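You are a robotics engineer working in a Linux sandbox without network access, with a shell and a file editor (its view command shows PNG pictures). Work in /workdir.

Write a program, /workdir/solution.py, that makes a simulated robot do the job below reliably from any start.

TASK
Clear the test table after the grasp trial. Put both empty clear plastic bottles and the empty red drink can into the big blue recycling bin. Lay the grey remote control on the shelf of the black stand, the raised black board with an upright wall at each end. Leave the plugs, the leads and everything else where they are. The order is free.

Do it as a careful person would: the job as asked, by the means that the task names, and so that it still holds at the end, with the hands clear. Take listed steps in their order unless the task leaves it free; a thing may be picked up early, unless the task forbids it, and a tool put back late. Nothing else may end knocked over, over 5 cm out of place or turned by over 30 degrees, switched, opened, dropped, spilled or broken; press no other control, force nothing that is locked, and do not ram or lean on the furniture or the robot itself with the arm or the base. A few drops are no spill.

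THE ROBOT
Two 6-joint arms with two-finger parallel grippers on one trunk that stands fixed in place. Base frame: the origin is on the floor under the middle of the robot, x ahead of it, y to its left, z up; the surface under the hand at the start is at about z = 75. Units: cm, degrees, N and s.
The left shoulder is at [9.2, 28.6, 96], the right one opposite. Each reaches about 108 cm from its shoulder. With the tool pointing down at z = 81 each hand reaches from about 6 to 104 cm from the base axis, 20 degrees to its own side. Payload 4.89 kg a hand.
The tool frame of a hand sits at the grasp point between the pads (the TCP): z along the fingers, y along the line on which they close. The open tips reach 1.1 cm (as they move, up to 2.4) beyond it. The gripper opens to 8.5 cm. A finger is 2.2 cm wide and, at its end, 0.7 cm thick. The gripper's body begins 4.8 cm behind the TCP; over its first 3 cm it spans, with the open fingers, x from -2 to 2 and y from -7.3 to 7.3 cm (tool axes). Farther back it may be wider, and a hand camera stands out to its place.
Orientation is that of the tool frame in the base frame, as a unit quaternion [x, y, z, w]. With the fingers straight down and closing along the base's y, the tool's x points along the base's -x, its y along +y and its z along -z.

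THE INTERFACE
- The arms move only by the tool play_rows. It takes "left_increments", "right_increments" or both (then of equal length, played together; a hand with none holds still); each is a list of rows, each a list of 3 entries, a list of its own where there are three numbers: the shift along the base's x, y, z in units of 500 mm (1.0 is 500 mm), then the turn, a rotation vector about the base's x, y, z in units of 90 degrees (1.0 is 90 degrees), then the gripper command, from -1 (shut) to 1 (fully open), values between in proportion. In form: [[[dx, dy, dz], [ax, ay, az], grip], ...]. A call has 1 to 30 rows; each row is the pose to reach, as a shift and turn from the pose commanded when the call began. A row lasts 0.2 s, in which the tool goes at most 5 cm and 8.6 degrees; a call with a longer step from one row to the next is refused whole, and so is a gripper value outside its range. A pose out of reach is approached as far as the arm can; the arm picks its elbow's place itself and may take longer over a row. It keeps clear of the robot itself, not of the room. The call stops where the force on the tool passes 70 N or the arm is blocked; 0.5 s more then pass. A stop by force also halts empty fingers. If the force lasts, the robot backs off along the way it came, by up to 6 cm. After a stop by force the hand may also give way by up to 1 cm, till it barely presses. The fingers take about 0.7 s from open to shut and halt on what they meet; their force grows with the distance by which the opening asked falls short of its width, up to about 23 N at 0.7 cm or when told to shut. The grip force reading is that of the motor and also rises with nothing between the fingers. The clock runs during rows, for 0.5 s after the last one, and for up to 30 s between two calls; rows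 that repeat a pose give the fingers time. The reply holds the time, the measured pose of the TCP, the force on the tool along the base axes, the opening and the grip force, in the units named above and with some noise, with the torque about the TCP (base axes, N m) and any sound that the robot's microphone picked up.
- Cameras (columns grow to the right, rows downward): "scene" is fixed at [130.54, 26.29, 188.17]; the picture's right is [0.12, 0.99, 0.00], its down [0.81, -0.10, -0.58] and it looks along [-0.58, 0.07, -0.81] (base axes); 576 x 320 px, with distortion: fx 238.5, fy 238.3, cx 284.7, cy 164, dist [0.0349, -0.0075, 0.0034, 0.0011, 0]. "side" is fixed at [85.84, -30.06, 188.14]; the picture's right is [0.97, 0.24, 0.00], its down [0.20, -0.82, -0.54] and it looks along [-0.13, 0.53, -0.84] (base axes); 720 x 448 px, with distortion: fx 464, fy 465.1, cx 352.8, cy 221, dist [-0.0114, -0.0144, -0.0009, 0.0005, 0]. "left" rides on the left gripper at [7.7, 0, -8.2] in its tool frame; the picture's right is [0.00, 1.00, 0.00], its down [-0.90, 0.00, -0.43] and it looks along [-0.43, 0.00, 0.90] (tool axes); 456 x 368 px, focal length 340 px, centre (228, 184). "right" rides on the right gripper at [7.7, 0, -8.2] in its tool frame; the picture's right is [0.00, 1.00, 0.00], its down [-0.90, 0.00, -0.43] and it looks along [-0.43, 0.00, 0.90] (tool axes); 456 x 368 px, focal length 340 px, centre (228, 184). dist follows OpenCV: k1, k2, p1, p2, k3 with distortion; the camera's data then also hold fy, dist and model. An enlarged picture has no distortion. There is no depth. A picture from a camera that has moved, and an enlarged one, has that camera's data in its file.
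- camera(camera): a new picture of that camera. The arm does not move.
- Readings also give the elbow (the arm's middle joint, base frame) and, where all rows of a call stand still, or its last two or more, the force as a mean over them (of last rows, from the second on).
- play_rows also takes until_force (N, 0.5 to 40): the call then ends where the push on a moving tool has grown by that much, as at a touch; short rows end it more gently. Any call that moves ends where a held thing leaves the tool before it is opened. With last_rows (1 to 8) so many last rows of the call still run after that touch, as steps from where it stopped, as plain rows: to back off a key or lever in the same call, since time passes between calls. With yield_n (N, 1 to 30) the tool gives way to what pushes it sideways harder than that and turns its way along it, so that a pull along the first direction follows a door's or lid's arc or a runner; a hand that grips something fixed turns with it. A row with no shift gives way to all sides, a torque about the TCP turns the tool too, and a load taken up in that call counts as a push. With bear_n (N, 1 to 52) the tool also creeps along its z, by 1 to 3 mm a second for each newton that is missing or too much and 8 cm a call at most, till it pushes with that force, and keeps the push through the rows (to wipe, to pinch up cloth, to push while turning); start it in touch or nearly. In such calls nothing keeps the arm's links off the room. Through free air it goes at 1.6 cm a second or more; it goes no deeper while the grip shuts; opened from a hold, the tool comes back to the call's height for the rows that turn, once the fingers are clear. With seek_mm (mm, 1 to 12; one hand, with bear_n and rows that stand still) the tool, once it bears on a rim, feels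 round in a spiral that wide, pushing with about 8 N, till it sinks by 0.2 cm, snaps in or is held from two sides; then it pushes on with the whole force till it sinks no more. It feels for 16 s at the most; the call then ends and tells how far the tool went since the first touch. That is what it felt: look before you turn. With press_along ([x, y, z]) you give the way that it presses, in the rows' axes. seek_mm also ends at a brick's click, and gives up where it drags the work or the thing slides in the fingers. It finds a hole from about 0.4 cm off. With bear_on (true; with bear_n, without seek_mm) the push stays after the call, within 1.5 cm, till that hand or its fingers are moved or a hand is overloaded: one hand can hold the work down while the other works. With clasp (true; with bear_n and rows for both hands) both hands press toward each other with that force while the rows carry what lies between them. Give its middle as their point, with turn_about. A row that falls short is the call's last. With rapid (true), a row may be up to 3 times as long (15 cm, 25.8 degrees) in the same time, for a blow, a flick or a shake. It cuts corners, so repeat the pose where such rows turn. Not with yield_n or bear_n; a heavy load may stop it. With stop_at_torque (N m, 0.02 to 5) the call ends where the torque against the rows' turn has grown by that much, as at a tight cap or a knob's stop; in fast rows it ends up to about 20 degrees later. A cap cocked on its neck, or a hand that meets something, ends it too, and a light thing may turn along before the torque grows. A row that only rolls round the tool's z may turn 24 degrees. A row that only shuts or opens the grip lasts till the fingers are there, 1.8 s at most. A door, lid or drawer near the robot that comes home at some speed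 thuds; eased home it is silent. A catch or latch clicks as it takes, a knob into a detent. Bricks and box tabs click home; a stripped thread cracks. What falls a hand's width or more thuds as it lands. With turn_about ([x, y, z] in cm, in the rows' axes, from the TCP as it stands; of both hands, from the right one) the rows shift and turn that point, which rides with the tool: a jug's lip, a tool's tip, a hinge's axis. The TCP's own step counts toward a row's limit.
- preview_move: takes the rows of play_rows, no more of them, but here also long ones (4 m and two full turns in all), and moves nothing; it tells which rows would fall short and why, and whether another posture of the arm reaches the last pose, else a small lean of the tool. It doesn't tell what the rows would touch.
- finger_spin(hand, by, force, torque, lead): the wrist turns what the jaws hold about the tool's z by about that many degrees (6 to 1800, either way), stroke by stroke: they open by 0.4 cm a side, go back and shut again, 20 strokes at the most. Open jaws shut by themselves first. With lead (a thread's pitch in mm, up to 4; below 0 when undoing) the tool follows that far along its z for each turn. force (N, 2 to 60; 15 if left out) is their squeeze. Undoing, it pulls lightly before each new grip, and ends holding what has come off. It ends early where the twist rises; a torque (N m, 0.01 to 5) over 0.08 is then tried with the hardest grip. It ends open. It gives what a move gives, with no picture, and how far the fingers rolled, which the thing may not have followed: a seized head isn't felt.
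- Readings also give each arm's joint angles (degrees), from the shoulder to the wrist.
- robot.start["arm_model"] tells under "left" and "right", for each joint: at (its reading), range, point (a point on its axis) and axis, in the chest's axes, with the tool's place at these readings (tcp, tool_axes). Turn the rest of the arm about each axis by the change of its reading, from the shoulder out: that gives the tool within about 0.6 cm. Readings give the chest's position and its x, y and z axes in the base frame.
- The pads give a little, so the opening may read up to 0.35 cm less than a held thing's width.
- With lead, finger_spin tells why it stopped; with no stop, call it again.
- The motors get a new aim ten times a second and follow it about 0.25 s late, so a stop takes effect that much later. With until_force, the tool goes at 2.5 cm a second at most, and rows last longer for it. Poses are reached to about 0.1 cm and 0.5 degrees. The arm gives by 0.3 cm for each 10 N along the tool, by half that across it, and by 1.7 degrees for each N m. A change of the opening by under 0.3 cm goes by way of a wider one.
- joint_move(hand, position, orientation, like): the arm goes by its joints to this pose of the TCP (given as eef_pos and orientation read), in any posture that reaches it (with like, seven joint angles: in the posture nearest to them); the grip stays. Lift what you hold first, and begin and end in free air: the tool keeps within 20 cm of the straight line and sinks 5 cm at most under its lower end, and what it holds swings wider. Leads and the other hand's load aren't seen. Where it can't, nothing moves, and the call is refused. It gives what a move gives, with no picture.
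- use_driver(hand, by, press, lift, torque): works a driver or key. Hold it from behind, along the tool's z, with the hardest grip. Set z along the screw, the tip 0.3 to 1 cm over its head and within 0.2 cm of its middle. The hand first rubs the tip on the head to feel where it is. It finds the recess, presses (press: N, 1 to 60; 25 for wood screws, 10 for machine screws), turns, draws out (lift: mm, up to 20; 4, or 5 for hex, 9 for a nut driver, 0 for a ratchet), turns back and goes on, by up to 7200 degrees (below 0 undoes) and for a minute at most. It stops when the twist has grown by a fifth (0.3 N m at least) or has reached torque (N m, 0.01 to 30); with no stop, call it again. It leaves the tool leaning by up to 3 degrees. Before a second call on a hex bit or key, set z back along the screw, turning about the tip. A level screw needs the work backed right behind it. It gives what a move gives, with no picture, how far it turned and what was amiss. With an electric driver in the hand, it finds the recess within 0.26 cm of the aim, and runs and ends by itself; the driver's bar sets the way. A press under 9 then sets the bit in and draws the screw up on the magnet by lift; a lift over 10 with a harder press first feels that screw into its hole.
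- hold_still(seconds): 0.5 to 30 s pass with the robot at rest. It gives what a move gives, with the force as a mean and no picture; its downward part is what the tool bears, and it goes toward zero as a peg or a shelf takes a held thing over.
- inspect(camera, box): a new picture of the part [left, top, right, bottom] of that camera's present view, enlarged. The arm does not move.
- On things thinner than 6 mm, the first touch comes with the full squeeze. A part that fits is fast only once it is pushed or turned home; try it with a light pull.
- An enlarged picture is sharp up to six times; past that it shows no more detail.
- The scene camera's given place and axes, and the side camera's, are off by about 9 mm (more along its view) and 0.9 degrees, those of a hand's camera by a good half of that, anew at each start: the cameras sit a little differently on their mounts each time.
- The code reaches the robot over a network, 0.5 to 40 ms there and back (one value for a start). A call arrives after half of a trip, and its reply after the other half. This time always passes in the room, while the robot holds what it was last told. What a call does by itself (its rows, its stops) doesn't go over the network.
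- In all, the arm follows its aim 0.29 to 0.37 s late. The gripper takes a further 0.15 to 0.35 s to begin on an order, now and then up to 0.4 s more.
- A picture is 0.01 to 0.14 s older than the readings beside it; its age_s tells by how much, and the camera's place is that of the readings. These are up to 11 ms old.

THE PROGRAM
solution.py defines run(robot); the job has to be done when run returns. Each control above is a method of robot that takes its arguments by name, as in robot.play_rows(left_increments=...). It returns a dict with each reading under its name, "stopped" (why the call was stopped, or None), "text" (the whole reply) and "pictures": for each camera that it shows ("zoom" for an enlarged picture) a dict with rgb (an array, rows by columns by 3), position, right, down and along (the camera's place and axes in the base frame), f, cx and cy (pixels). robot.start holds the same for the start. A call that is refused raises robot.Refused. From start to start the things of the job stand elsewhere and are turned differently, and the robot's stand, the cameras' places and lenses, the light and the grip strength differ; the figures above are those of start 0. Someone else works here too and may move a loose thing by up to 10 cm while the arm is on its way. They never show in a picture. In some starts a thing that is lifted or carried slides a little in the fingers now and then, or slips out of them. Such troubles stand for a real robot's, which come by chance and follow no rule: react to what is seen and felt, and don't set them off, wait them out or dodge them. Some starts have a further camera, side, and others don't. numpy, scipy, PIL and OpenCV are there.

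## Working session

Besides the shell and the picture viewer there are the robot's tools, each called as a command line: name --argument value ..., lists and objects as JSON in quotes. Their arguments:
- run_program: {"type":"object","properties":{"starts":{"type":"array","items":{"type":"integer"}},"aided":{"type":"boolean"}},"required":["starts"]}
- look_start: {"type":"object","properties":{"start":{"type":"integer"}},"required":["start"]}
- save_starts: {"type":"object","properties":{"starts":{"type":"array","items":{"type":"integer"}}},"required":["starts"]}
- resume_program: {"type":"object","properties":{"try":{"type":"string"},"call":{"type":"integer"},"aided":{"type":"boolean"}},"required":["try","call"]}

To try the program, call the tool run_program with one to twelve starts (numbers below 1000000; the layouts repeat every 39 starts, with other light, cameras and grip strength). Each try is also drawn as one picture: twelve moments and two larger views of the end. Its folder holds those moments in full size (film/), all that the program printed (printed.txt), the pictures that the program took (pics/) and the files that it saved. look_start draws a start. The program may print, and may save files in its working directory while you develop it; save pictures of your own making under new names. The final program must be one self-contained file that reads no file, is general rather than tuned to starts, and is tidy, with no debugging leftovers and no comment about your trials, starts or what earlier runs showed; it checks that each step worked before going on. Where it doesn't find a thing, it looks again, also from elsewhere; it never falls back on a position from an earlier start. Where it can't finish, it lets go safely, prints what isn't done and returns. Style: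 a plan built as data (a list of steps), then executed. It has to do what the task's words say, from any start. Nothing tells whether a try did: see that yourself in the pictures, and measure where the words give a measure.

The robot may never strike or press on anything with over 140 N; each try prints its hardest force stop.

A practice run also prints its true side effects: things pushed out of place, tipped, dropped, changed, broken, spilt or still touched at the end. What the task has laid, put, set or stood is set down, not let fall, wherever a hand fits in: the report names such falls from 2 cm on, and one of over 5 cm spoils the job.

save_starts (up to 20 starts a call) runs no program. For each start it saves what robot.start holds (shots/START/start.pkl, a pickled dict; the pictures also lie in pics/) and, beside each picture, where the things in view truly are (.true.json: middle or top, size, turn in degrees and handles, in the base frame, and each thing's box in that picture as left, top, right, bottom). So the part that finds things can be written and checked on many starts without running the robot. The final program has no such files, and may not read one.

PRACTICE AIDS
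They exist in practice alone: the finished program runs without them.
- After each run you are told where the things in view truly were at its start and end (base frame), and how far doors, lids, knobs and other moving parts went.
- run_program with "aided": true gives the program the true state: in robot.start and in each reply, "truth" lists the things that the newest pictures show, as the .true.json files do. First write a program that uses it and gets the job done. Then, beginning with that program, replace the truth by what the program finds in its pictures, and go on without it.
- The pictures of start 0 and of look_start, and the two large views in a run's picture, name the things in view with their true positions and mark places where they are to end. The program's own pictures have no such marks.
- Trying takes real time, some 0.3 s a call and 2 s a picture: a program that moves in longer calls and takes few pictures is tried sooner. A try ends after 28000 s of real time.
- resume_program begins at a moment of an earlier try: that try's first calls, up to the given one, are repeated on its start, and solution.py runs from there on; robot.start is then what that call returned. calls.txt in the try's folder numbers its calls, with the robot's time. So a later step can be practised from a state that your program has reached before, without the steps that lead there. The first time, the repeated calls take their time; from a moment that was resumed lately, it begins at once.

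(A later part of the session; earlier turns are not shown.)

```bash
cd /workdir && ls && ls src my && wc -l src/*.py && cat mk.sh && cat my/dry.sh
```

```text
m.png
mk.sh
my
pics
runs
shots
solution.py
src
src_v0
start0
trace.txt
my:
_sol.py
cand0.pkl
cand1.pkl
data.py
dry.sh
ed.py
ev.py
ev2.py
faces.pkl
lib.py
logs.py
m.png
m_scene.png
m_side.png
mont.py
mounts.pkl
o1.txt
o2.txt
pm.py
rows.pkl
solution_020.py
sweep.png
sweep.py
sweep2.py
t1.py
t10.py
t11.py
t12.py
t13.py
t14.py
t15.py
t16.py
t17.py
t18.py
t19.py
t2.py
t20.py
t21.py
t22.py
t23.py
t24.py
t25.py
t3.py
t30.py
t31.py
t32.py
t33.py
t34.py
t35.py
t36.py
t37.py
t38.py
t39.py
t4.py
t40.py
t41.py
t5.py
t6.py
t7.py
t8.py
t9.py
top.png
top.py
wire.png
wire.py
z_aided.py
z_aided_keep.py
z_bin.py
z_common.py
z_drop.py
z_feel.py
z_feel2.py
z_flip.py
z_grip.py
z_log.py
z_look.py
z_p1.py
z_run.py

src:
a_kin.py
b_world.py
c_body.py
d_grasp.py
e_view.py
f_find.py
g_eyes.py
h_work.py
i_plan.py
  153 src/a_kin.py
  258 src/b_world.py
  105 src/c_body.py
  414 src/d_grasp.py
  124 src/e_view.py
  222 src/f_find.py
   70 src/g_eyes.py
  447 src/h_work.py
   48 src/i_plan.py
 1841 total
#!/bin/bash
cd /workdir; cat src/[a-y]_*.py $1 > solution.py; python -c "import solution"
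#!/bin/bash
cd /workdir/my; export OMP_NUM_THREADS=1; S=${@:-$(python -c "from data import *; print(*STARTS)")}; python -c "import lib" || exit
A=$(echo $S | tr ' ' '\n' | awk 'NR%2'); B=$(echo $S | tr ' ' '\n' | awk '!(NR%2)'); (python t3.py $A > /tmp/a.txt & sleep 2; python t3.py $B > /tmp/b.txt; wait); sort -n /tmp/a.txt /tmp/b.txt
```

```bash
cd /workdir && cat src/a_kin.py src/b_world.py
```

```text
import itertools
from dataclasses import dataclass, field, replace
from functools import partial

import cv2
import numpy as np
from scipy.optimize import minimize
from scipy.spatial.transform import Rotation

# ---------------------------------------------------------------- geometry (cm, degrees, N)

X, Y, Z = np.eye(3)


def unit(v):
    return v / np.maximum(np.linalg.norm(v, axis=-1, keepdims=True), 1e-9)


def dot(a, b):
    return (a * b).sum(-1)


def level(heading):
    """The level unit vector with this heading."""
    a = np.radians(heading)
    return np.stack([np.cos(a), np.sin(a), np.zeros_like(a)], -1)


def frame(origin, x, z):
    """4x4 poses from origins and x and z axes."""
    origin, x, z = np.broadcast_arrays(np.asarray(origin, float), x, z)
    pose = np.zeros(origin.shape[:-1] + (4, 4))
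    pose[..., :3, :] = np.stack([x, np.cross(z, x), z, origin], -1)
    pose[..., 3, 3] = 1
    return pose


def turned(rotation_vector):
    pose = np.eye(4)
    pose[:3, :3] = Rotation.from_rotvec(rotation_vector, degrees=True).as_matrix()
    return pose


def shifted(pose, by):
    by = np.asarray(by, float)
    pose = np.array(np.broadcast_to(pose, np.broadcast_shapes(pose.shape[:-2], by.shape[:-1]) + (4, 4)))
    pose[..., :3, 3] += by
    return pose


def place_points(pose, points):
    return points @ np.swapaxes(pose[..., :3, :3], -1, -2) + pose[..., None, :3, 3]


def grid(*values):
    """All combinations of the values, one array for each."""
    return np.array(list(itertools.product(*values)), float).T


# ---------------------------------------------------------------- the arms

HANDS = {"left": np.array([1.0, -1, 1]), "right": np.array([1.0, 1, 1])}  # the left arm mirrors the right
SHOULDER = np.array([6.0, -42.0, 96.0])
UPPER_ARM, FOREARM, SIDE_STEP, WRIST_STEP, TOOL_LENGTH = 42.5, 39.2, 13.4, 10.0, 24.2
JOINT_LOW = np.array([-120, -70, 7, -60, 22, -170.0])
JOINT_HIGH = np.array([120, 108, 160, 215, 158, 170.0])
FULL_OPENING = 8.5


def other(hand):
    return "left" if hand == "right" else "right"


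def arm_chain(hand, joints):
    """The joint centres, the axis of the pitch joints and the tool's pose."""
    pan, lift, bend, pitch, swing, roll = (np.radians(joints[..., i, None]) for i in range(6))
    out = np.cos(pan) * X + np.sin(pan) * Y
    side = np.cross(Z, out)
    elbow = SHOULDER + UPPER_ARM * (np.sin(lift) * out + np.cos(lift) * Z)
    wrist = elbow + FOREARM * (np.sin(lift + bend) * out + np.cos(lift + bend) * Z)
    dip = lift + bend - pitch
    link = np.cos(dip) * out - np.sin(dip) * Z
    knuckle = wrist + SIDE_STEP * side + WRIST_STEP * link
    z = np.cos(swing) * side - np.sin(swing) * (np.sin(dip) * out + np.cos(dip) * Z)
    x = -np.cos(roll) * link - np.sin(roll) * np.cross(z, link)
    m = HANDS[hand]
    tool = frame((knuckle + TOOL_LENGTH * z) * m, x * m, z * m)
    return (SHOULDER + 0 * elbow) * m, elbow * m, wrist * m, knuckle * m, side * m, tool


def tool_pose(hand, joints):
    return arm_chain(hand, joints)[-1]


def solve_joints(hand, pose):
    """Elbow-up joint angles for tool poses; NaN where there are none."""
    x, z, tcp = (pose[..., :3, i] * HANDS[hand] for i in (0, 2, 3))
    knuckle = tcp - TOOL_LENGTH * z - SHOULDER
    with np.errstate(invalid="ignore", divide="ignore"):
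        pan = np.arctan2(knuckle[..., 1], knuckle[..., 0]) - np.arcsin(
            SIDE_STEP / np.hypot(knuckle[..., 0], knuckle[..., 1]))
        out = level(np.degrees(pan))
        swing = np.arccos(dot(z, np.cross(Z, out)))
        dip = np.arctan2(-dot(z, out), -z[..., 2])
        link = np.cos(dip)[..., None] * out - np.sin(dip)[..., None] * Z
        wrist = knuckle - WRIST_STEP * link
        reach, rise = dot(wrist, out), wrist[..., 2]
        bend = np.arccos((reach ** 2 + rise ** 2 - UPPER_ARM ** 2 - FOREARM ** 2) / (2 * UPPER_ARM * FOREARM))
        lift = np.arctan2(reach, rise) - np.arctan2(FOREARM * np.sin(bend), UPPER_ARM + FOREARM * np.cos(bend))
        roll = np.arctan2(-dot(x, np.cross(z, link)), -dot(x, link))
    joints = np.degrees(np.stack([pan, lift, bend, lift + bend - dip, swing, roll], -1))
    return np.where(allowed(joints)[..., None], joints, np.nan)


def allowed(joints):
    """Within the joints' ranges and away from the postures in which the arm cannot follow a path."""
    lift, bend, pitch = (np.radians(joints[..., i]) for i in (1, 2, 3))
    ahead = UPPER_ARM * np.sin(lift) + FOREARM * np.sin(lift + bend) + WRIST_STEP * np.cos(lift + bend - pitch)
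    return ((joints >= JOINT_LOW) & (joints <= JOINT_HIGH)).all(-1) & (ahead > 8)


def tip_reach(opening):
    """How far the fingertips lie beyond the TCP; they swing forward as they shut."""
    return np.sqrt(5.75 ** 2 - (opening / 2 - 0.55) ** 2) - 3.3


def hand_balls(opening):
    """Balls (x, y, z, radius) in the tool frame that cover the gripper and its camera."""
    half, tip = opening / 2, tip_reach(opening)
    balls = [(0, 0, -17.5, 4.2), (0, 0, -14, 4.2), (0, 0, -11, 4.2), (0, 0, -8.8, 3.9), (0, 0, -6.8, 2.2),
             (8.3, 0, -9.4, 2.2), (5.5, 0, -11, 1.4)]
    for s in (-1, 1):
        balls += [(-4.6, s, -8.2, 1.7), (-4.6, s, -11, 1.7), (0, s * 3.2, -7, 2.2),
                  (0, s * (4.6 + 0.1 * opening), -7 + 0.25 * (FULL_OPENING - opening), 2.0),
                  (0, s * (half + 1.6), tip - 5.4, 1.7)]
        balls += [(x, s * (half + 0.35), tip - back, 0.45) for x in (-0.7, 0.7) for back in (0.4, 1.6, 3)]
    return np.array(balls)


def arm_balls(hand, joints):
    """Centres and radii of balls that cover the arm's links, from the shoulder on, and the tool's pose."""
    shoulder, elbow, wrist, knuckle, side, tool = arm_chain(hand, joints)
    link = unit(knuckle - wrist - SIDE_STEP * side)
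    links = [(shoulder + 12.5 * side, shoulder + 17.5 * side, 6.0, 2),
             (shoulder + 12.5 * side, elbow + 12.5 * side, 5.8, 10),
             (shoulder + 17.5 * side, elbow + 18.5 * side, 6.0, 10),
             (elbow + 2.0 * side, elbow + 7.5 * side, 5.8, 2),
             (elbow + 0.7 * side, wrist + 0.7 * side + 4.2 * unit(wrist - elbow), 4.7, 11),
             (wrist - 2.0 * side, wrist + 10.5 * side, 4.2, 5),
             (wrist + SIDE_STEP * side - 2 * link, knuckle, 4.3, 4),
             (knuckle - 2.5 * tool[..., :3, 2], knuckle + 3 * tool[..., :3, 2], 4.2, 2)]
    centres = [a[..., None, :] + np.linspace(0, 1, n)[:, None] * (b - a)[..., None, :] for a, b, _, n in links]
    return np.concatenate(centres, -2), np.concatenate([[r] * n for _, _, r, n in links]), tool


# ---------------------------------------------------------------- the things and the room

TABLE = 75.0
BIN_HEIGHT, BIN_RIM, BIN_FOOT, BIN_FLOOR = 27.0, 12.0, 9.5, TABLE + 0.4
SHELF_HEIGHT, SHELF_LENGTH, SHELF_WIDTH, WALL_HEIGHT, WALL_THICKNESS = 25.6, 51.6, 30.0, 40.6, 1.2

# A thing's frame lies in its middle, with x along its length (toward the cap or the lid).
# Outlines give the radius, or the remote's half width, along x.
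OUTLINES = {
    "bottle": np.array([(-10.15, 2.7), (-9.4, 3.2), (3.8, 3.2), (5.6, 2.6), (7.4, 1.4), (8.4, 1.4), (8.5, 1.55),
                        (10.15, 1.55)]),
    "can": np.array([(-6.1, 2.6), (-5.3, 3.3), (4.6, 3.3), (5.8, 2.7), (6.1, 2.7)]),
    "remote": np.array([(-9.2, 1.0), (-8.5, 2.0), (-7.5, 2.5), (-6.5, 2.65), (6.5, 2.65), (7.5, 2.5), (8.5, 2.0),
                        (9.2, 1.0)]),
}
REMOTE_THICKNESS = 1.9
BALLS = {
    "bottle": np.array([(x, 0, 0, 3.3) for x in (-7.2, -4.5, -2, 0.5, 3.2)] + [(6.5, 0, 0, 2.1), (8.9, 0, 0, 1.6)]),
    "can": np.array([(x, 0, 0, 3.4) for x in (-3, -1, 1, 3)]),
    "remote": np.array([(x, y, 0, 1.05) for x in np.linspace(-8.1, 8.1, 7) for y in (-1.6, 1.6)]),
}

# Boxes (x from, to, y from, to, height from, to) to keep out of, measured from the foot of the stand's middle.
FURNITURE = np.array([
    (-27.1, -25.7, -15.2, 15.2, 0, 40.8),   # the stand's near wall
    (25.7, 27.1, -15.2, 15.2, 0, 40.8),     # its far wall
    (-27, 27, -15.2, 15.2, 0, 25.6),        # its shelf and what is under it
    (-27, 27, -21, -15, 0, 2),              # its base plate
    (-8, 27, -19, -15, 0, 9),               # the leads that hang out of it
    (-8, 27, -22, -15, 0, 5),
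    (-21, 100, -126, -68, 35, 41),          # the raised desk
    (-8, 30, -130, -73, 0, 41),             # its struts
    (-20, 5, -90, -74, 15, 41),
    (5, 20, -74, -65, 20, 42),              # the leads that hang from it
    (-46, 15, -131, -71, 0, 10),            # the rails and the box under it
    (-47, -31, -128, -102, 0, 20),          # the stop button
    (26, 41, -59, -43, 0, 100),             # the pole
    (2, 41, -65, -40, 80, 120),             # its lamp
    (24, 35, -82, -22, 0, 5),               # its rail
    (31, 80, -50, 0, 0, 40),                # the computer
    (-18, -4, 60, 74, 0, 36),               # the tall thing beside the turntable
], float)
# The same for small things with gaps between them, into which something may roll.
CLUTTER = np.array([
    (-52.5, -46, -47, -33.5, 0, 3),         # the two junction boxes
    (-52.5, -46, -71.5, -58, 0, 3),
    (-52.5, -39, 33, 54, 0, 10),            # the toys and the turntable
    (-35, 12, 32, 82, 0, 8),
    (-42, -6, 49, 82, 0, 6),
], float)
# Parts of the table without leads, measured in the same way.
BARE_SPOTS = np.array([*itertools.product((-62,), range(-64, 33, 8)), *itertools.product((-53, -44), range(-8, 25, 8))], float)
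# The robot's own plate, shoulders and mast, in the base frame (heights from the table).
TRUNK = np.array([(-16, 17.5, -56, 56, -10, 5), (-1.5, 13.5, -49.5, -34.5, 0, 15), (-1.5, 13.5, 34.5, 49.5, 0, 15),
                  (-13, -5, -4, 4, 0, 80), (-17, 2, -12, 12, 70, 92)], float)
FAR_TABLE = np.array([(60, 200, -200, 200, 0, 43)], float)  # kept out of until the stand is found
PARKED = np.array([-5, -25, 60, 35, 90, 0.0])
ARM_MARGIN, HAND_MARGIN, SELF_MARGIN = 1.0, 0.5, 2.5


@dataclass(eq=False)
class Thing:
    kind: str
    pose: np.ndarray
    setbacks: int = 0
    leeway: float = 0  # how far the hand may reach down into clutter for it

    @property
    def middle(self):
        return self.pose[:3, 3]

    @property
    def axis(self):
        return self.pose[:3, 0]

    @property
    def standing(self):
        return abs(self.axis[2]) > 0.7

    @property
    def face_down(self):
        return self.kind == "remote" and self.pose[2, 2] < 0


def box_distance(points, boxes):
    nearest = np.full(points.shape[:-1], np.inf, points.dtype)
    x, y, z = (np.ascontiguousarray(points[..., i]) for i in range(3))
    for x0, x1, y0, y1, z0, z1 in boxes.tolist():
        a, b, c = np.maximum(x0 - x, x - x1), np.maximum(y0 - y, y - y1), np.maximum(z0 - z, z - z1)
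        outside = np.sqrt(np.maximum(a, 0) ** 2 + np.maximum(b, 0) ** 2 + np.maximum(c, 0) ** 2)
        nearest = np.minimum(nearest, outside + np.minimum(np.maximum(np.maximum(a, b), c), 0))
    return nearest


def ball_distance(points, centres, radii):
    squares = dot(points, points)[..., None] - 2 * points @ np.swapaxes(centres, -1, -2)
    return (np.sqrt(np.maximum(squares + dot(centres, centres)[..., None, :], 0)) - radii).min(-1)


def bin_distance(points, spot):
    """Distance from the wall of the bin that stands at this spot."""
    radius, height = np.hypot(points[..., 0] - spot[0], points[..., 1] - spot[1]), points[..., 2] - TABLE
    on_wall = np.clip(height, 0, BIN_HEIGHT - 0.3)
    wall = BIN_FOOT + 0.4 + (BIN_RIM - BIN_FOOT - 0.8) * on_wall / BIN_HEIGHT
    return np.hypot(radius - wall, height - on_wall) - 0.45


@dataclass
class World:
    """What is known of the room."""
    stand: np.ndarray = None
    bin: np.ndarray = None
    things: list = field(default_factory=list)
    joints: dict = field(default_factory=lambda: dict.fromkeys(HANDS, PARKED))
    floor: float = TABLE                          # the hands stay above it; raised while things may stand about unseen
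    shunned: list = field(default_factory=list)   # the reaches that did not work
    leeway: float = 0                             # the clutter counts as lower by so much

    def without(self, thing):
        return replace(self, things=[t for t in self.things if t is not thing])

    def in_bin(self, thing):
        return np.linalg.norm(thing.middle[:2] - self.bin) < BIN_FOOT

    def outside_bin(self):
        return replace(self, things=[t for t in self.things if not self.in_bin(t)])

    def from_stand(self, point):
        return (point - self.stand[:3, 3]) @ self.stand[:3, :3]

    def on_table(self, point):
        x, y, _ = self.from_stand(point)
        return -77 < x < 30 and -128 < y < 80

    def over_shelf(self, point, border):
        x, y, _ = self.from_stand(point)
        return abs(x) < SHELF_LENGTH / 2 - border and abs(y) < SHELF_WIDTH / 2 - border

    def on_shelf(self, thing):
        return thing.middle[2] > TABLE + SHELF_HEIGHT and self.over_shelf(thing.middle, 3)

    def in_place(self, thing):
        return self.on_shelf(thing) and not thing.face_down if thing.kind == "remote" else self.in_bin(thing)

    def with_bin_at(self, spot):
        by = np.r_[spot - self.bin, 0]
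        things = [Thing(t.kind, shifted(t.pose, by)) if self.in_bin(t) else t for t in self.things]
        return replace(self, bin=spot, things=things)

    def distance(self, points):
        """Distance from the furniture, the bin and the loose things."""
        if self.stand is None:
            nearest = box_distance(points - TABLE * Z, FAR_TABLE)
        else:
            boxes = np.vstack([FURNITURE, CLUTTER - (0, 0, 0, 0, self.leeway, self.leeway)])
            nearest = box_distance(place_points(np.linalg.inv(self.stand), points).astype(np.float32), boxes)
        if self.bin is not None:
            nearest = np.minimum(nearest, bin_distance(points, self.bin))
        for thing in self.things:
            balls = BALLS[thing.kind]
            nearest = np.minimum(nearest, ball_distance(points, place_points(thing.pose, balls[:, :3]), balls[:, 3]))
        return nearest

    def clearance(self, hand, joints, opening=FULL_OPENING, load=None):
        """The room to spare in each posture, beyond the margins. load: balls in the tool frame."""
        joints = np.asarray(joints, float)
        spare = np.full(joints.shape[:-1], -99.0)
        valid = allowed(joints)
        if valid.any():
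            parts = np.array_split(joints[valid], valid.sum() // 400 + 1)
            spare[valid] = np.concatenate([self._clearance(hand, part, opening, load) for part in parts])
        return spare

    def _clearance(self, hand, joints, opening, load):
        links, link_radii, tool = arm_balls(hand, joints)
        balls = hand_balls(opening)
        margins = np.where(balls[:, 3] < 1, 0, HAND_MARGIN)  # the fingertips may come close
        if load is not None:
            balls, margins = np.vstack([balls, load]), np.r_[margins, np.zeros(len(load))]
        gripper = place_points(tool, balls[:, :3])
        points, radii = np.concatenate([links, gripper], 1), np.r_[link_radii, balls[:, 3]]
        near = len(link_radii) - 14  # the shoulder, the upper arm, the elbow and the forearm
        floors = np.where(np.arange(len(radii)) < near, TABLE, self.floor)
        room = np.minimum(self.distance(points), points[..., 2] - floors) - radii
        room -= np.r_[np.full(len(link_radii), ARM_MARGIN), margins]
        idle, idle_radii, idle_tool = arm_balls(other(hand), self.joints[other(hand)])
        idle = np.vstack([idle, place_points(idle_tool, np.array([(0, 0, -14.0), (0, 0, -5)]))])
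        to_idle = ball_distance(points, idle, np.r_[idle_radii, 10, 9]) - radii - 2 * SELF_MARGIN
        to_own = ball_distance(gripper, links[:, :near], link_radii[:near]) - balls[:, 3] - SELF_MARGIN
        outer = np.linalg.norm(points - SHOULDER * HANDS[hand], axis=-1) > 24
        to_trunk = np.where(outer, box_distance((points - TABLE * Z).astype(np.float32), TRUNK) - radii - SELF_MARGIN, 99)
        return np.concatenate([room, to_idle, to_own, to_trunk], 1).min(1)


# ---------------------------------------------------------------- paths

SWEEP = np.array([1.5, 1.5, 1.0, 0.6, 0.5, 0.3])  # cm that the hand or its load moves for a degree of each joint


def joint_line(a, b, step=1.5):
    return np.linspace(a, b, int(np.linalg.norm((b - a) * SWEEP) / step) + 2)


def find_path(start, goal, clearance, rng):
    """Joint waypoints from start to goal with room to spare all along, or None."""
    ends = clearance(np.array([start, goal]))
    if ends[1] < -0.5:
        return None
    for margin in (4.0, 2.0, 0.5):
        def free(a, b):
            line = joint_line(a, b)
            # the wanted margin fades toward ends that have less
            ramps = [end - 0.3 + 0.15 * np.maximum(np.linalg.norm((line - q) * SWEEP, axis=1) - 3, 0)
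                     for end, q in zip(ends, (start, goal))]
            return (clearance(line) >= np.minimum(margin, np.minimum(*ramps))).all()

        path = [start, goal] if free(start, goal) else grow_trees(start, goal, free, rng)
        if path:
            return shorten(path, free, rng)
    return None


def grow_trees(start, goal, free, rng):
    """Random trees from both ends, until they meet."""
    trees = [[[start]], [[goal]]]
    for turn in range(250):
        grown, facing = trees[turn % 2], trees[1 - turn % 2]
        aim = start + rng.random() * (goal - start) + rng.normal(0, 10 + turn / 6, 6) - (0, 12, 0, 0, 0, 0)
        aim = np.clip(aim, JOINT_LOW, JOINT_HIGH)
        branch = min(grown, key=lambda b: np.linalg.norm((b[-1] - aim) * SWEEP))
        node = branch[-1] + (aim - branch[-1]) * min(1, 25 / np.linalg.norm((aim - branch[-1]) * SWEEP))
        if free(branch[-1], node):
            grown.append(branch + [node])
            mate = min(facing, key=lambda b: np.linalg.norm((b[-1] - node) * SWEEP))
            if free(node, mate[-1]):
                path = grown[-1] + mate[::-1]
                return path[::-1] if turn % 2 else path
    return None


def shorten(path, free, rng):
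    """Drops the waypoints that are not needed and draws the others toward the straight line."""
    for _ in range(12):
        i = 1
        while i < len(path) - 1:
            before, here, after = path[i - 1:i + 2]
            if free(before, after):
                del path[i]
                continue
            lengths = [np.linalg.norm((q - here) * SWEEP) for q in (before, after)]
            straight = before + (after - before) * lengths[0] / sum(lengths)
            nearer = here + (straight - here) * rng.random(6) * 0.7
            if free(before, nearer) and free(nearer, after):
                path[i] = nearer
            i += 1
    return path
```

```bash
cd /workdir && cat src/c_body.py src/d_grasp.py
```

```text
# ---------------------------------------------------------------- driving the robot

GRIP_STIFFNESS = 28.0  # N for each cm by which the asked opening falls short of a thing's width


class Trouble(Exception):
    """A step did not work as planned."""


def pose_line(a, b, shares):
    """The poses that lie these shares of the way from a to b."""
    turn = Rotation.from_matrix(b[:3, :3] @ a[:3, :3].T).as_rotvec()
    poses = shifted(a, np.outer(shares, b[:3, 3] - a[:3, 3]))
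    poses[:, :3, :3] = Rotation.from_rotvec(np.outer(shares, turn)).as_matrix() @ a[:3, :3]
    return poses


def steps_of(poses):
    """The shift and the turn from each pose to the next."""
    turns = Rotation.from_matrix(poses[1:, :3, :3] @ np.swapaxes(poses[:-1, :3, :3], 1, 2))
    return np.linalg.norm(np.diff(poses[:, :3, 3], axis=0), axis=1), np.degrees(turns.magnitude())


def eased(rows):
    """Shares of a way of so many full-speed rows, with a soft start and end."""
    speeds = np.r_[0.35, 0.7, np.ones(max(int(np.ceil(rows - 2.1)), 0)), 0.7, 0.35] if rows > 1 else np.ones(2)
    return np.cumsum(speeds) / speeds.sum()


def by_slip(stopped):
    return bool(stopped) and "left the tool" in stopped


class Body:
    """The robot's readings and moves, in poses and joint angles."""

    def __init__(self, robot):
        self.robot, self.readings = robot, dict(robot.start)
        self.grip = {hand: FULL_OPENING for hand in HANDS}

    def pose(self, hand):
        pose = np.eye(4)
        pose[:3, :3] = Rotation.from_quat(self.readings[hand + "_orientation"]).as_matrix()
        pose[:3, 3] = self.readings[hand + "_eef_pos"]
        return pose

    def joints(self, hand):
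        return np.delete(np.array(self.readings[hand + "_joint angles"], float), 2)

    def opening(self, hand):
        return self.readings[hand + "_opening"]

    def play(self, hand, poses, **options):
        """Goes through the poses, one for each row. Returns why it was stopped, or None."""
        for first in range(0, len(poses), 30):
            here, part = self.pose(hand), poses[first:first + 30]
            shifts = (part[:, :3, 3] - here[:3, 3]) / 50
            turns = Rotation.from_matrix(part[:, :3, :3] @ here[:3, :3].T).as_rotvec(degrees=True) / 90
            grip = 2 * self.grip[hand] / FULL_OPENING - 1
            rows = [[shift.tolist(), turn.tolist(), grip] for shift, turn in zip(shifts, turns)]
            try:
                self.readings.update(self.robot.play_rows(**{hand + "_increments": rows}, **options))
            except self.robot.Refused as refusal:
                raise Trouble(f"a move was refused: {refusal}") from refusal
            if self.readings["stopped"]:
                return self.readings["stopped"]
        return None

    def glide(self, hand, goal, step=2.5, **options):
        """A straight move of the tool, by at most step cm in a row."""
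        shift, turn = steps_of(np.array([self.pose(hand), goal]))
        stopped = self.play(hand, pose_line(self.pose(hand), goal, eased(max(shift[0] / step, turn[0] / 6))), **options)
        return self.glide(hand, goal, step) if by_slip(stopped) and not options else stopped

    def follow(self, hand, path):
        """A move through joint waypoints."""
        rows = []
        for a, b in zip(path, path[1:]):
            line = joint_line(a, b, 0.5)
            shifts, turns = steps_of(tool_pose(hand, line))
            effort = np.r_[0, np.cumsum(np.maximum.reduce([shifts / 4, turns / 7, np.abs(np.diff(line, axis=0)).max(1) / 8]))]
            shares = np.interp(eased(effort[-1]) * effort[-1], effort, np.linspace(0, 1, len(line)))
            rows.append(tool_pose(hand, a + np.outer(shares, b - a)))
        return self.play(hand, np.concatenate(rows + [rows[-1][-1:]] * 2))

    def set_grip(self, hand, opening):
        if opening != self.grip[hand]:
            self.grip[hand] = float(opening)
            self.play(hand, np.array([self.pose(hand)] * 2))

    def squeeze(self, hand, width, force):
        """Closes on a thing of about this width with about this force. Tells whether something is held."""
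        asked = width - force / GRIP_STIFFNESS
        while asked > max(width - 1.3, 0):
            self.set_grip(hand, asked)
            missing = force - self.readings[hand + "_finger_force"]
            if missing < 0.25 * force:
                return self.opening(hand) < width + 0.6
            asked -= max(missing / GRIP_STIFFNESS, 0.08)
        return False

    def holds(self, hand):
        return self.readings[hand + "_finger_force"] > 2


# ---------------------------------------------------------------- choosing grasps and places

CAP = 9.1    # from a bottle's middle to the middle of its cap
GOOD = 2.0   # the score of a transfer with room to spare


@dataclass
class Grasp:
    """One way to take a thing."""
    held: np.ndarray    # the thing's pose in the tool frame
    width: float        # between the pads when they hold it
    opening: float      # on the way there
    cost: float
    tools: np.ndarray   # the tool poses that give this grasp


@dataclass
class Reach:
    """A straight way in, from a hover pose to the goal, and back."""
    hand: str
    hover: np.ndarray
    goal: np.ndarray
    opening: float
    score: float


def tilted_tool(point, along, tilt, flip):
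    """A tool that closes across the level direction along, its wrist tilted over toward that side."""
    c, s = np.cos(np.radians(tilt)), np.sin(np.radians(tilt))
    return frame(point, flip * (s * Z - c * along), -c * Z - s * along)


def grasps_of(thing):
    """The ways in which a thing can be taken as it lies or stands."""
    grasps = []

    def add(tools, width, opening, cost):
        tools = tools.reshape(-1, 4, 4)
        grasps.append(Grasp(np.linalg.inv(tools[0]) @ thing.pose, width, opening, cost, tools))

    for flip in (1, -1):
        if thing.standing:
            point, width = (CAP + 0.6, 3.1) if thing.kind == "bottle" else (3.0, 6.6)
            for tilt in (0, 12, 24, 32)[flip < 0:]:
                tools = tilted_tool(thing.middle + point * Z, level(np.arange(0, 360, 15.0)), tilt, flip)
                add(tools, width, FULL_OPENING, tilt / 40)
        elif thing.kind == "remote":
            for offset, tilt in grid(np.arange(-5.4, 5.5, 1.8), np.arange(-48, 49, 8)).T:
                tool = tilted_tool(thing.middle + offset * thing.axis, thing.axis, tilt, flip)
                tool = shifted(tool, -(tip_reach(5.3) - 0.5) * tool[:3, 2])
                low = tool[2, 3] + tip_reach(5.3) * tool[2, 2] - 1.1 * abs(tool[2, 0])
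                tool = shifted(tool, (thing.middle[2] - REMOTE_THICKNESS / 2 + 0.3 - low) * Z)
                add(tool, 5.3, FULL_OPENING, (offset / 4) ** 2 + abs(tilt) / 60)
        else:
            holds = [(CAP, 3.1, 0), (1.5, 6.4, 1)] if thing.kind == "bottle" else [(2, 6.6, 0), (-2, 6.6, 0)]
            for (point, width, cost), tilt in itertools.product(holds, (56, 50, 44, 38, 28, 15, 0)):
                tool = tilted_tool(thing.middle + point * thing.axis, np.sign(point) * thing.axis, tilt, flip)
                add(shifted(tool, -0.8 * tool[:3, 2]), width, min(width + 4, FULL_OPENING), cost + tilt / 100)
    return grasps


def load_of(kind, held):
    """The held thing's balls in the tool frame."""
    return np.c_[place_points(held, BALLS[kind][:, :3]), BALLS[kind][:, 3]]


def best_reach(world, hand, goals, ways_out, opening, load=None, costs=0.0, enough=1.2):
    """Of the goals with their straight ways out, the one with the most room and the least cost."""
    hovers = shifted(goals, ways_out)
    shares = np.array([0, 0.08, 0.2, 0.35, 0.5, 0.75, 1])
    joints = solve_joints(hand, shifted(goals[:, None], shares[:, None] * (hovers - goals)[:, None, :3, 3]))
    joints[np.abs(np.diff(joints, axis=1)).max((1, 2)) > 45] = np.nan
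    costs = costs + np.maximum(22 - joints[..., 2].min(1), 0) / 10 + np.abs(joints[:, 0, 5]) / 400
    for reach in world.shunned:
        if reach.hand == hand:
            costs = np.where(np.abs(joints[:, 0] - solve_joints(hand, reach.goal))[:, :5].max(1) < 15, np.inf, costs)
    order = np.flatnonzero(np.isfinite(costs))
    order, best = order[np.argsort(costs[order])], None
    for first in range(0, len(order), 200):
        some = order[first:first + 200]
        if best and 2 * enough - costs[some[0]] <= best.score:
            break
        room = np.full(len(some), float(enough))
        for i in range(len(shares)):
            fits = room > 0
            spare = world.clearance(hand, joints[some[fits], i], opening, load)
            room[fits] = np.minimum(room[fits], np.where(spare > 0, spare + 0.3 * shares[i], spare))
        scores = np.where(room > 0, 2 * room - costs[some], -np.inf)
        if scores.max() > (best.score if best else -np.inf):
            i = some[scores.argmax()]
            best = Reach(hand, hovers[i], goals[i], opening, scores.max())
    return best


def has_way(world, reach):
    """Whether the arm has a free way between its parked posture and the hover pose."""
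    clearance = partial(world.clearance, reach.hand, opening=reach.opening)
    return bool(find_path(PARKED, solve_joints(reach.hand, reach.hover), clearance, np.random.default_rng(0)))


def reach_to_pick(world, hand, thing, grasp):
    ways_out = 9 * unit(Z - grasp.tools[:, :3, 2])
    return best_reach(world.without(thing), hand, grasp.tools, ways_out, grasp.opening)


def resting(kind, held, feet, turn):
    """The poses of a held thing that is set down on these points: the remote flat, the others upright."""
    if kind == "remote":
        return frame(feet + REMOTE_THICKNESS / 2 * Z, level(turn), Z * -np.sign(held[2, 2]))
    up = Z if kind == "bottle" else Z * -np.sign(held[2, 0])
    return frame(feet + OUTLINES[kind][-1, 0] * Z, up, level(turn))


def best_place(world, hand, kind, held, opening, poses, way_out, costs=0.0):
    """The best Reach that brings the held thing to one of these poses. way_out: so far up and so far back."""
    goals = poses @ np.linalg.inv(held)
    load = load_of(kind, shifted(held, 1.5 * goals[0, 2, :3]))  # raised, since it is meant to touch what is under it
    return best_reach(world, hand, goals, way_out[0] * Z - way_out[1] * goals[:, :3, 2], opening, load, costs)


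def reach_into_bin(world, hand, kind, held, width, tried=()):
    """Where to stand a bottle or the can in the bin: near the wall, which leaves room for the others."""
    ring, bearing, turn = grid((5.0, 4.2), np.arange(0, 360, 15), np.arange(0, 360, 15))
    feet = np.r_[world.bin, BIN_FLOOR] + ring[:, None] * level(bearing)
    costs = 5.0 - ring
    for thing in filter(world.in_bin, world.things):
        costs = costs + np.abs(np.linalg.norm((feet - thing.middle)[:, :2], axis=1) - 8.7) / 2
    for point in tried:
        costs = costs + np.maximum(7 - np.linalg.norm((feet - point)[:, :2], axis=1), 0)
    poses, opening, way_out = resting(kind, held, feet, turn), min(width + 2, FULL_OPENING), (BIN_HEIGHT + 3, 0)
    reach = best_place(world, hand, kind, held, opening, poses, way_out, costs)
    if not reach and kind == "can" and any(map(world.in_bin, world.things)):  # the hand has to ease the bottles aside
        reach = best_place(world.outside_bin(), hand, kind, held, opening, poses, way_out, costs)
    return reach


def reach_onto_shelf(world, hand, kind, held, width, tried=()):
    """Where to lay the remote, all of it well inside the shelf's edges."""
    x, y, turn = grid(np.arange(-20, 13, 2.5), np.arange(-10, 11, 2.5), np.arange(0, 360, 12))
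    poses = resting(kind, held, np.c_[x, y, np.full(len(x), SHELF_HEIGHT)], turn)
    corners = np.abs(place_points(poses, BALLS[kind][:, :3])).max(1) + 1.05
    border = np.minimum(SHELF_LENGTH / 2 - corners[:, 0], SHELF_WIDTH / 2 - corners[:, 1])
    poses, costs = world.stand @ poses[border > 2], np.maximum(6 - border[border > 2], 0) / 3
    for point in tried:
        costs = costs + np.maximum(7 - np.linalg.norm(poses[:, :2, 3] - point[:2], axis=1), 0)
    return best_place(world, hand, kind, held, FULL_OPENING, poses, (5, 3), costs)


def reach_onto_table(world, hand, kind, held, width, spot, tried=()):
    """How to set a thing down on this spot of the table."""
    poses = resting(kind, held, np.r_[spot, TABLE], np.arange(0, 360, 10.0))
    return best_place(world, hand, kind, held, FULL_OPENING, poses, (5, 6))


DESTINATIONS = {"bottle": reach_into_bin, "can": reach_into_bin, "remote": reach_onto_shelf}


@dataclass
class Transfer:
    """Taking a thing and setting it down."""
    grasp: Grasp
    pick: Reach
    place: Reach
    destination: callable  # finds the place anew when something has changed

    @property
    def score(self):
        return self.pick.score - self.grasp.cost + self.place.score


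def plan_picks(world, thing):
    """The (grasp, reach) pairs with which the thing can be taken, the best first."""
    picks = [(grasp, reach_to_pick(world, hand, thing, grasp)) for grasp in grasps_of(thing) for hand in HANDS]
    return sorted(((g, p) for g, p in picks if p), key=lambda gp: gp[0].cost - gp[1].score)[:40]


def plan_transfer(world, thing, picks, destination):
    best = None
    for grasp, pick in picks:
        if best and pick.score - grasp.cost + 2.0 <= best.score:
            break
        place = destination(world.without(thing), pick.hand, thing.kind, grasp.held, grasp.width)
        if place and (best is None or Transfer(grasp, pick, place, destination).score > best.score):
            best = Transfer(grasp, pick, place, destination)
    return best


def plan_delivery(world, thing):
    return plan_transfer(world, thing, plan_picks(world, thing), DESTINATIONS[thing.kind])


def plan_relay(world, thing, picks):
    """A transfer to a bare spot of the table from which the thing is easy to deliver, or None."""
    spots = place_points(world.stand, np.c_[BARE_SPOTS, np.zeros(len(BARE_SPOTS))])
    rest = world.without(thing)
    spots = spots[rest.distance(spots + 6 * Z) > (13 if thing.kind == "remote" else 9)]
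    ways = np.linalg.norm(spots - thing.middle, axis=1) + 0.5 * np.linalg.norm(spots[:, :2] - world.bin, axis=1)
    for spot in spots[np.argsort(ways)]:
        relay = plan_transfer(world, thing, picks[:12], partial(reach_onto_table, spot=spot[:2]))
        if relay and relay.score > min(GOOD, picks[0][1].score - picks[0][0].cost + 1):
            onward = plan_delivery(rest, Thing(thing.kind, relay.place.goal @ relay.grasp.held))
            if onward and onward.score > GOOD:
                return relay
    return None


@dataclass
class Swing:
    """A pull with the shut fingertips that swings one end of the remote toward the robot."""
    pick: Reach
    stroke: np.ndarray
    outcome: np.ndarray  # the remote's likely pose after it


def plan_swing(world, remote, toward):
    """How to hook the far side of the remote near one end and draw that end toward this shoulder."""
    away = np.cross(Z, remote.axis)
    away *= np.sign(away @ (remote.middle - toward))
    turn, tilt, low, along = grid(np.arange(-72, 73, 8), (15, 25, 33, 40, 46), (0.5,), (6.0, 6.7, 7.3))
    lean = level(np.degrees(np.arctan2(-away[1], -away[0])) + turn)
    finger = np.array([(x, y, tip_reach(0) - back) for x in (-1.1, 1.1) for y in (-0.7, 0.7) for back in np.arange(0, 3, 0.1)])
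    options = []
    for end, flip, hand in itertools.product((1, -1), (1, -1), HANDS):
        tools = tilted_tool(np.zeros(3), lean, tilt[:, None], flip)
        points = place_points(tools, finger)
        rise = low - points[..., 2].min(1)
        nearest = np.where(points[..., 2] + rise[:, None] < REMOTE_THICKNESS, points @ away, np.inf).min(1)
        sideways = OUTLINES["remote"][:, 1].max() + 0.55 - nearest
        tip = end * along - tip_reach(0) * tools[:, :3, 2] @ remote.axis
        goals = shifted(tools, remote.middle + np.outer(tip, remote.axis) + np.outer(sideways, away)
                        + np.outer(rise - REMOTE_THICKNESS / 2, Z))
        pivot = remote.middle - 6 * end * remote.axis
        spin = turned(42 * np.cross(away, end * remote.axis))
        outcome = shifted(spin @ shifted(remote.pose, -pivot), pivot)
        stroke = (outcome - remote.pose)[:3] @ (6.5 * end, 0, 0, 1) - 0.55 * away
        costs = abs(turn) / 45 + tilt / 60 + 2 * low + along / 2
        for share in (0.5, 1):
            after = solve_joints(hand, shifted(goals, share * stroke))
            raised = solve_joints(hand, shifted(goals, share * stroke + 6 * Z))
            fits = np.minimum(*(world.without(remote).clearance(hand, q, 0) for q in (after, raised))) > 0.2
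            costs = np.where(fits, costs, np.inf)
        ways_out = 7 * unit(Z - 0.3 * tools[:, :3, 2] * (1, 1, 0))
        reach = best_reach(world.without(remote), hand, goals, ways_out, 0, costs=costs)
        if reach:
            gain = np.linalg.norm(remote.middle - toward) - np.linalg.norm(place_points(outcome, np.array([[6.0 * end, 0, 0]])) - toward)
            options.append((reach.score + gain / 2, Swing(reach, stroke, outcome)))
    return max(options, key=lambda option: option[0])[1] if options else None


@dataclass
class Handover:
    """Turning the remote over: one hand offers it in free air, and the other takes it from the side of its buttons."""
    grasp: Grasp
    pick: Reach
    offer: Reach
    onward: Transfer


def plan_offer(world, hand, grasp, onward):
    """The Reaches with which this hand offers the remote and the other takes it with the onward grasp, or None."""
    x, y, height = grid((38, 50), range(-36, 37, 12), (22, 32, 42))
    spots = np.c_[x, y, TABLE + height][np.hypot(x - world.bin[0], y - world.bin[1]) > 2 * BIN_RIM]
    turns = Rotation.from_euler("ZYZ", grid(range(0, 360, 30), (50, 90, 130), range(0, 360, 45)).T, degrees=True).as_matrix()
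    poses = frame(spots[:, None], turns[..., 0], turns[..., 2]).reshape(-1, 4, 4)
    roles = {hand: grasp, other(hand): onward}
    goals = {name: poses @ np.linalg.inv(role.held) for name, role in roles.items()}
    hovers = {name: shifted(goal, -15 * goal[:, :3, 2]) for name, goal in goals.items()}
    joints = {name: solve_joints(name, np.array([goals[name], hovers[name]])) for name in HANDS}
    some = np.flatnonzero(np.all([np.abs(q[1] - q[0]).max(1) < 45 for q in joints.values()], 0))
    (left, radii, _), (right, _, _) = (arm_balls(name, joints[name][0, some]) for name in HANDS)
    rooms = [world.clearance(name, joints[name][:, some], load=load_of("remote", roles[name].held)).min(0) for name in HANDS]
    room = np.min([*rooms, (ball_distance(left, right, radii) - radii).min(1) - 2 * SELF_MARGIN], 0)
    some, room = some[room > 2], room[room > 2]
    for i in some[np.argsort(poses[some, 2, 3] / 10 - np.minimum(room, 4))[:4]]:
        reaches = [Reach(name, hovers[name][i], goals[name][i], FULL_OPENING, GOOD) for name in roles]
        met = replace(world, joints={name: joints[name][0, i] for name in HANDS})
        if all(has_way(met, reach) for reach in reaches):
            return reaches
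    return None


def plan_handover(world, remote, picks):
    """A Handover that begins with one of these picks and ends on the shelf or on a bare spot, or None."""
    rest, face_up = world.without(remote), Thing("remote", np.eye(4))
    onwards = sorted((g for g in grasps_of(face_up) if g.held[2, 2] < -0.85), key=lambda g: g.cost)
    for grasp, pick in picks[:12]:
        held_at = np.linalg.inv(grasp.held)[0, 3]
        for onward in [g for g in onwards if abs(np.linalg.inv(g.held)[0, 3] - held_at) > 5][:4]:
            reaches = plan_offer(rest, pick.hand, grasp, onward)
            if reaches:
                offered, takes = Thing("remote", reaches[0].goal @ grasp.held), [(onward, reaches[1])]
                transfer = plan_transfer(rest, offered, takes, reach_onto_shelf) or plan_relay(rest, offered, takes)
                if transfer:
                    return Handover(grasp, pick, reaches[0], transfer)
    return None


def best_move(world, thing):
    """A Transfer that delivers the thing, else a move that prepares that, else None."""
    picks = plan_picks(world, thing)
    if thing.face_down:
        handover = plan_handover(world, thing, picks)
        if handover or world.on_shelf(thing):
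            return handover
    direct = plan_transfer(world, thing, picks, DESTINATIONS[thing.kind])
    if direct and direct.score > GOOD:
        return direct
    if thing.kind == "remote":
        shoulders = [SHOULDER * mirror for mirror in HANDS.values()]
        toward = min(shoulders, key=lambda s: np.linalg.norm(s - thing.middle))
        swing = plan_swing(world, thing, toward)
        onward = swing and plan_delivery(world.without(thing), Thing("remote", swing.outcome))
        if onward and (not direct or onward.score > direct.score + 1.5):
            return swing
        if direct:
            return direct
    return picks and plan_relay(world, thing, picks) or direct


def plan_job(world, thing):
    """The best move to whose beginning the arm has a free way, or None."""
    for _ in range(5):
        move = best_move(world, thing)
        if not move or has_way(world, move.pick):
            return move
        world = replace(world, shunned=world.shunned + [move.pick])
    return None


LANE = 32.0  # the bin is carried along the table's near edge, with its middle at this x


def bin_route(start, end):
    """Corners of the bin's way from one spot to another."""
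    corners = [start, np.array([LANE, start[1]]), np.array([LANE, end[1]]), end]
    return corners if abs(end[1] - start[1]) > 6 else [start, end]


def plan_bin_move(world, spot):
    """The Reach for pinching the bin's rim and carrying it to this spot, or None."""
    route = bin_route(world.bin, spot)
    stations = np.concatenate([np.linspace(a, b, int(np.linalg.norm(b - a) / 4) + 2) for a, b in zip(route, route[1:])])
    outside = world.outside_bin()
    ring = np.concatenate([(BIN_FOOT + 0.6 + 2 * h / BIN_HEIGHT) * level(np.arange(0, 360, 10.0)) + (TABLE + h) * Z for h in (1, 10, 26)])
    rooms = [replace(outside, bin=None).distance(ring + np.r_[station, 0]).min() for station in stations]
    if min(rooms) < min(1.0, rooms[0] - 0.1, rooms[-1] - 0.1) or rooms[-1] < 0:
        return None
    bearing, flip = grid(np.arange(0, 360, 15), (1, -1))
    down = unit(-Z - 0.08 * level(bearing))
    tools = frame(np.r_[world.bin, TABLE + BIN_HEIGHT - 0.8] + (BIN_RIM - 0.55) * level(bearing),
                  flip[:, None] * level(bearing + 90), down)
    best = None
    for hand in HANDS:
        moved = [shifted(tools, np.r_[station - world.bin, 0]) for station in stations]
        joints = np.array([solve_joints(hand, poses) for poses in moved + [shifted(moved[-1], 7 * Z)]])
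        room = np.min([replace(outside, bin=station).clearance(hand, q, 5)
                       for station, q in zip([*stations, spot], joints)], 0)
        smooth = np.abs(np.diff(joints, axis=0)).max((0, 2)) < 40
        costs = np.where(smooth & (room > 0), np.maximum(1 - room, 0) + np.abs(np.cos(np.radians(bearing))) / 2, np.inf)
        reach = best_reach(outside, hand, tools, 7 * Z, 5, costs=costs)
        if reach and (best is None or reach.score > best.score):
            best = reach
    return best


def plan_bin_return(world, home):
    """The spot at or just before the bin's own place to which it can be brought back, and the Reach for that."""
    for spot in home - np.outer((0, 1, 2), (1, 0)):
        reach = plan_bin_move(world, spot)
        if reach:
            return spot, reach
    return None


def find_bin_spot(world, thing, home):
    """A spot for the bin that frees the way for this thing and from which it can be brought back, or None."""
    for shift in (26, -26, 34, -34, 18, -18, 44, -44):
        spot = np.array([LANE, world.bin[1] - shift * np.sign(world.bin[1])])
        trial = world.with_bin_at(spot)
        if plan_bin_move(world, spot) and plan_bin_return(replace(trial, things=[]), home) and plan_job(trial, thing):
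            return spot
    return None


CAMERA = frame((7.7, 0, -8.2), Y, unit(np.array([-0.4304, 0, 0.9027])))  # in the tool frame: x right, z along its view


def plan_view(world, postures, point, distance, tilt, avoid=()):
    """The hand and the tool pose that show the point from about this distance and tilt, unlike the views to avoid."""
    far, lean, heading, roll = grid((1, 1.3, 1.7), range(0, 61, 12), range(0, 360, 24), range(0, 360, 30))
    along = np.sin(np.radians(lean))[:, None] * level(heading) - np.cos(np.radians(lean))[:, None] * Z
    right = unit(np.cross(along, level(roll)))
    eyes = point - (distance * far)[:, None] * along
    sights = eyes[:, None] + np.linspace(0.1, 0.9, 16)[:, None] * (point - eyes)[:, None]
    others = replace(world, things=[t for t in world.things if np.linalg.norm(t.middle - point) > 4])
    hidden = (others.distance(sights) < 1.2).any(1)
    costs = np.abs(lean - tilt) + 60 * (far - 1) + 200 * hidden
    costs += sum(30 * (along @ seen[:3, 2] > 0.9) + 30 * (right @ seen[:3, 0] > 0.35) for seen in avoid)
    tools = frame(eyes, right, along) @ np.linalg.inv(CAMERA)
    best, least = None, np.inf
    for hand, posture in postures.items():
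        joints = solve_joints(hand, tools)
        total = costs + 0.1 * np.linalg.norm((joints - posture) * SWEEP, axis=1) - 10 * (np.abs(posture - PARKED).max() > 3)
        total += np.maximum(25 - joints[:, 2], 0)
        order = np.argsort(total)[:np.isfinite(total).sum()]
        for some in np.array_split(order, len(order) // 150 + 1):
            free = some[world.clearance(hand, joints[some]) > 2]
            if len(free):
                if total[free[0]] < least:
                    best, least = (hand, tools[free[0]]), total[free[0]]
                break
    return best
```

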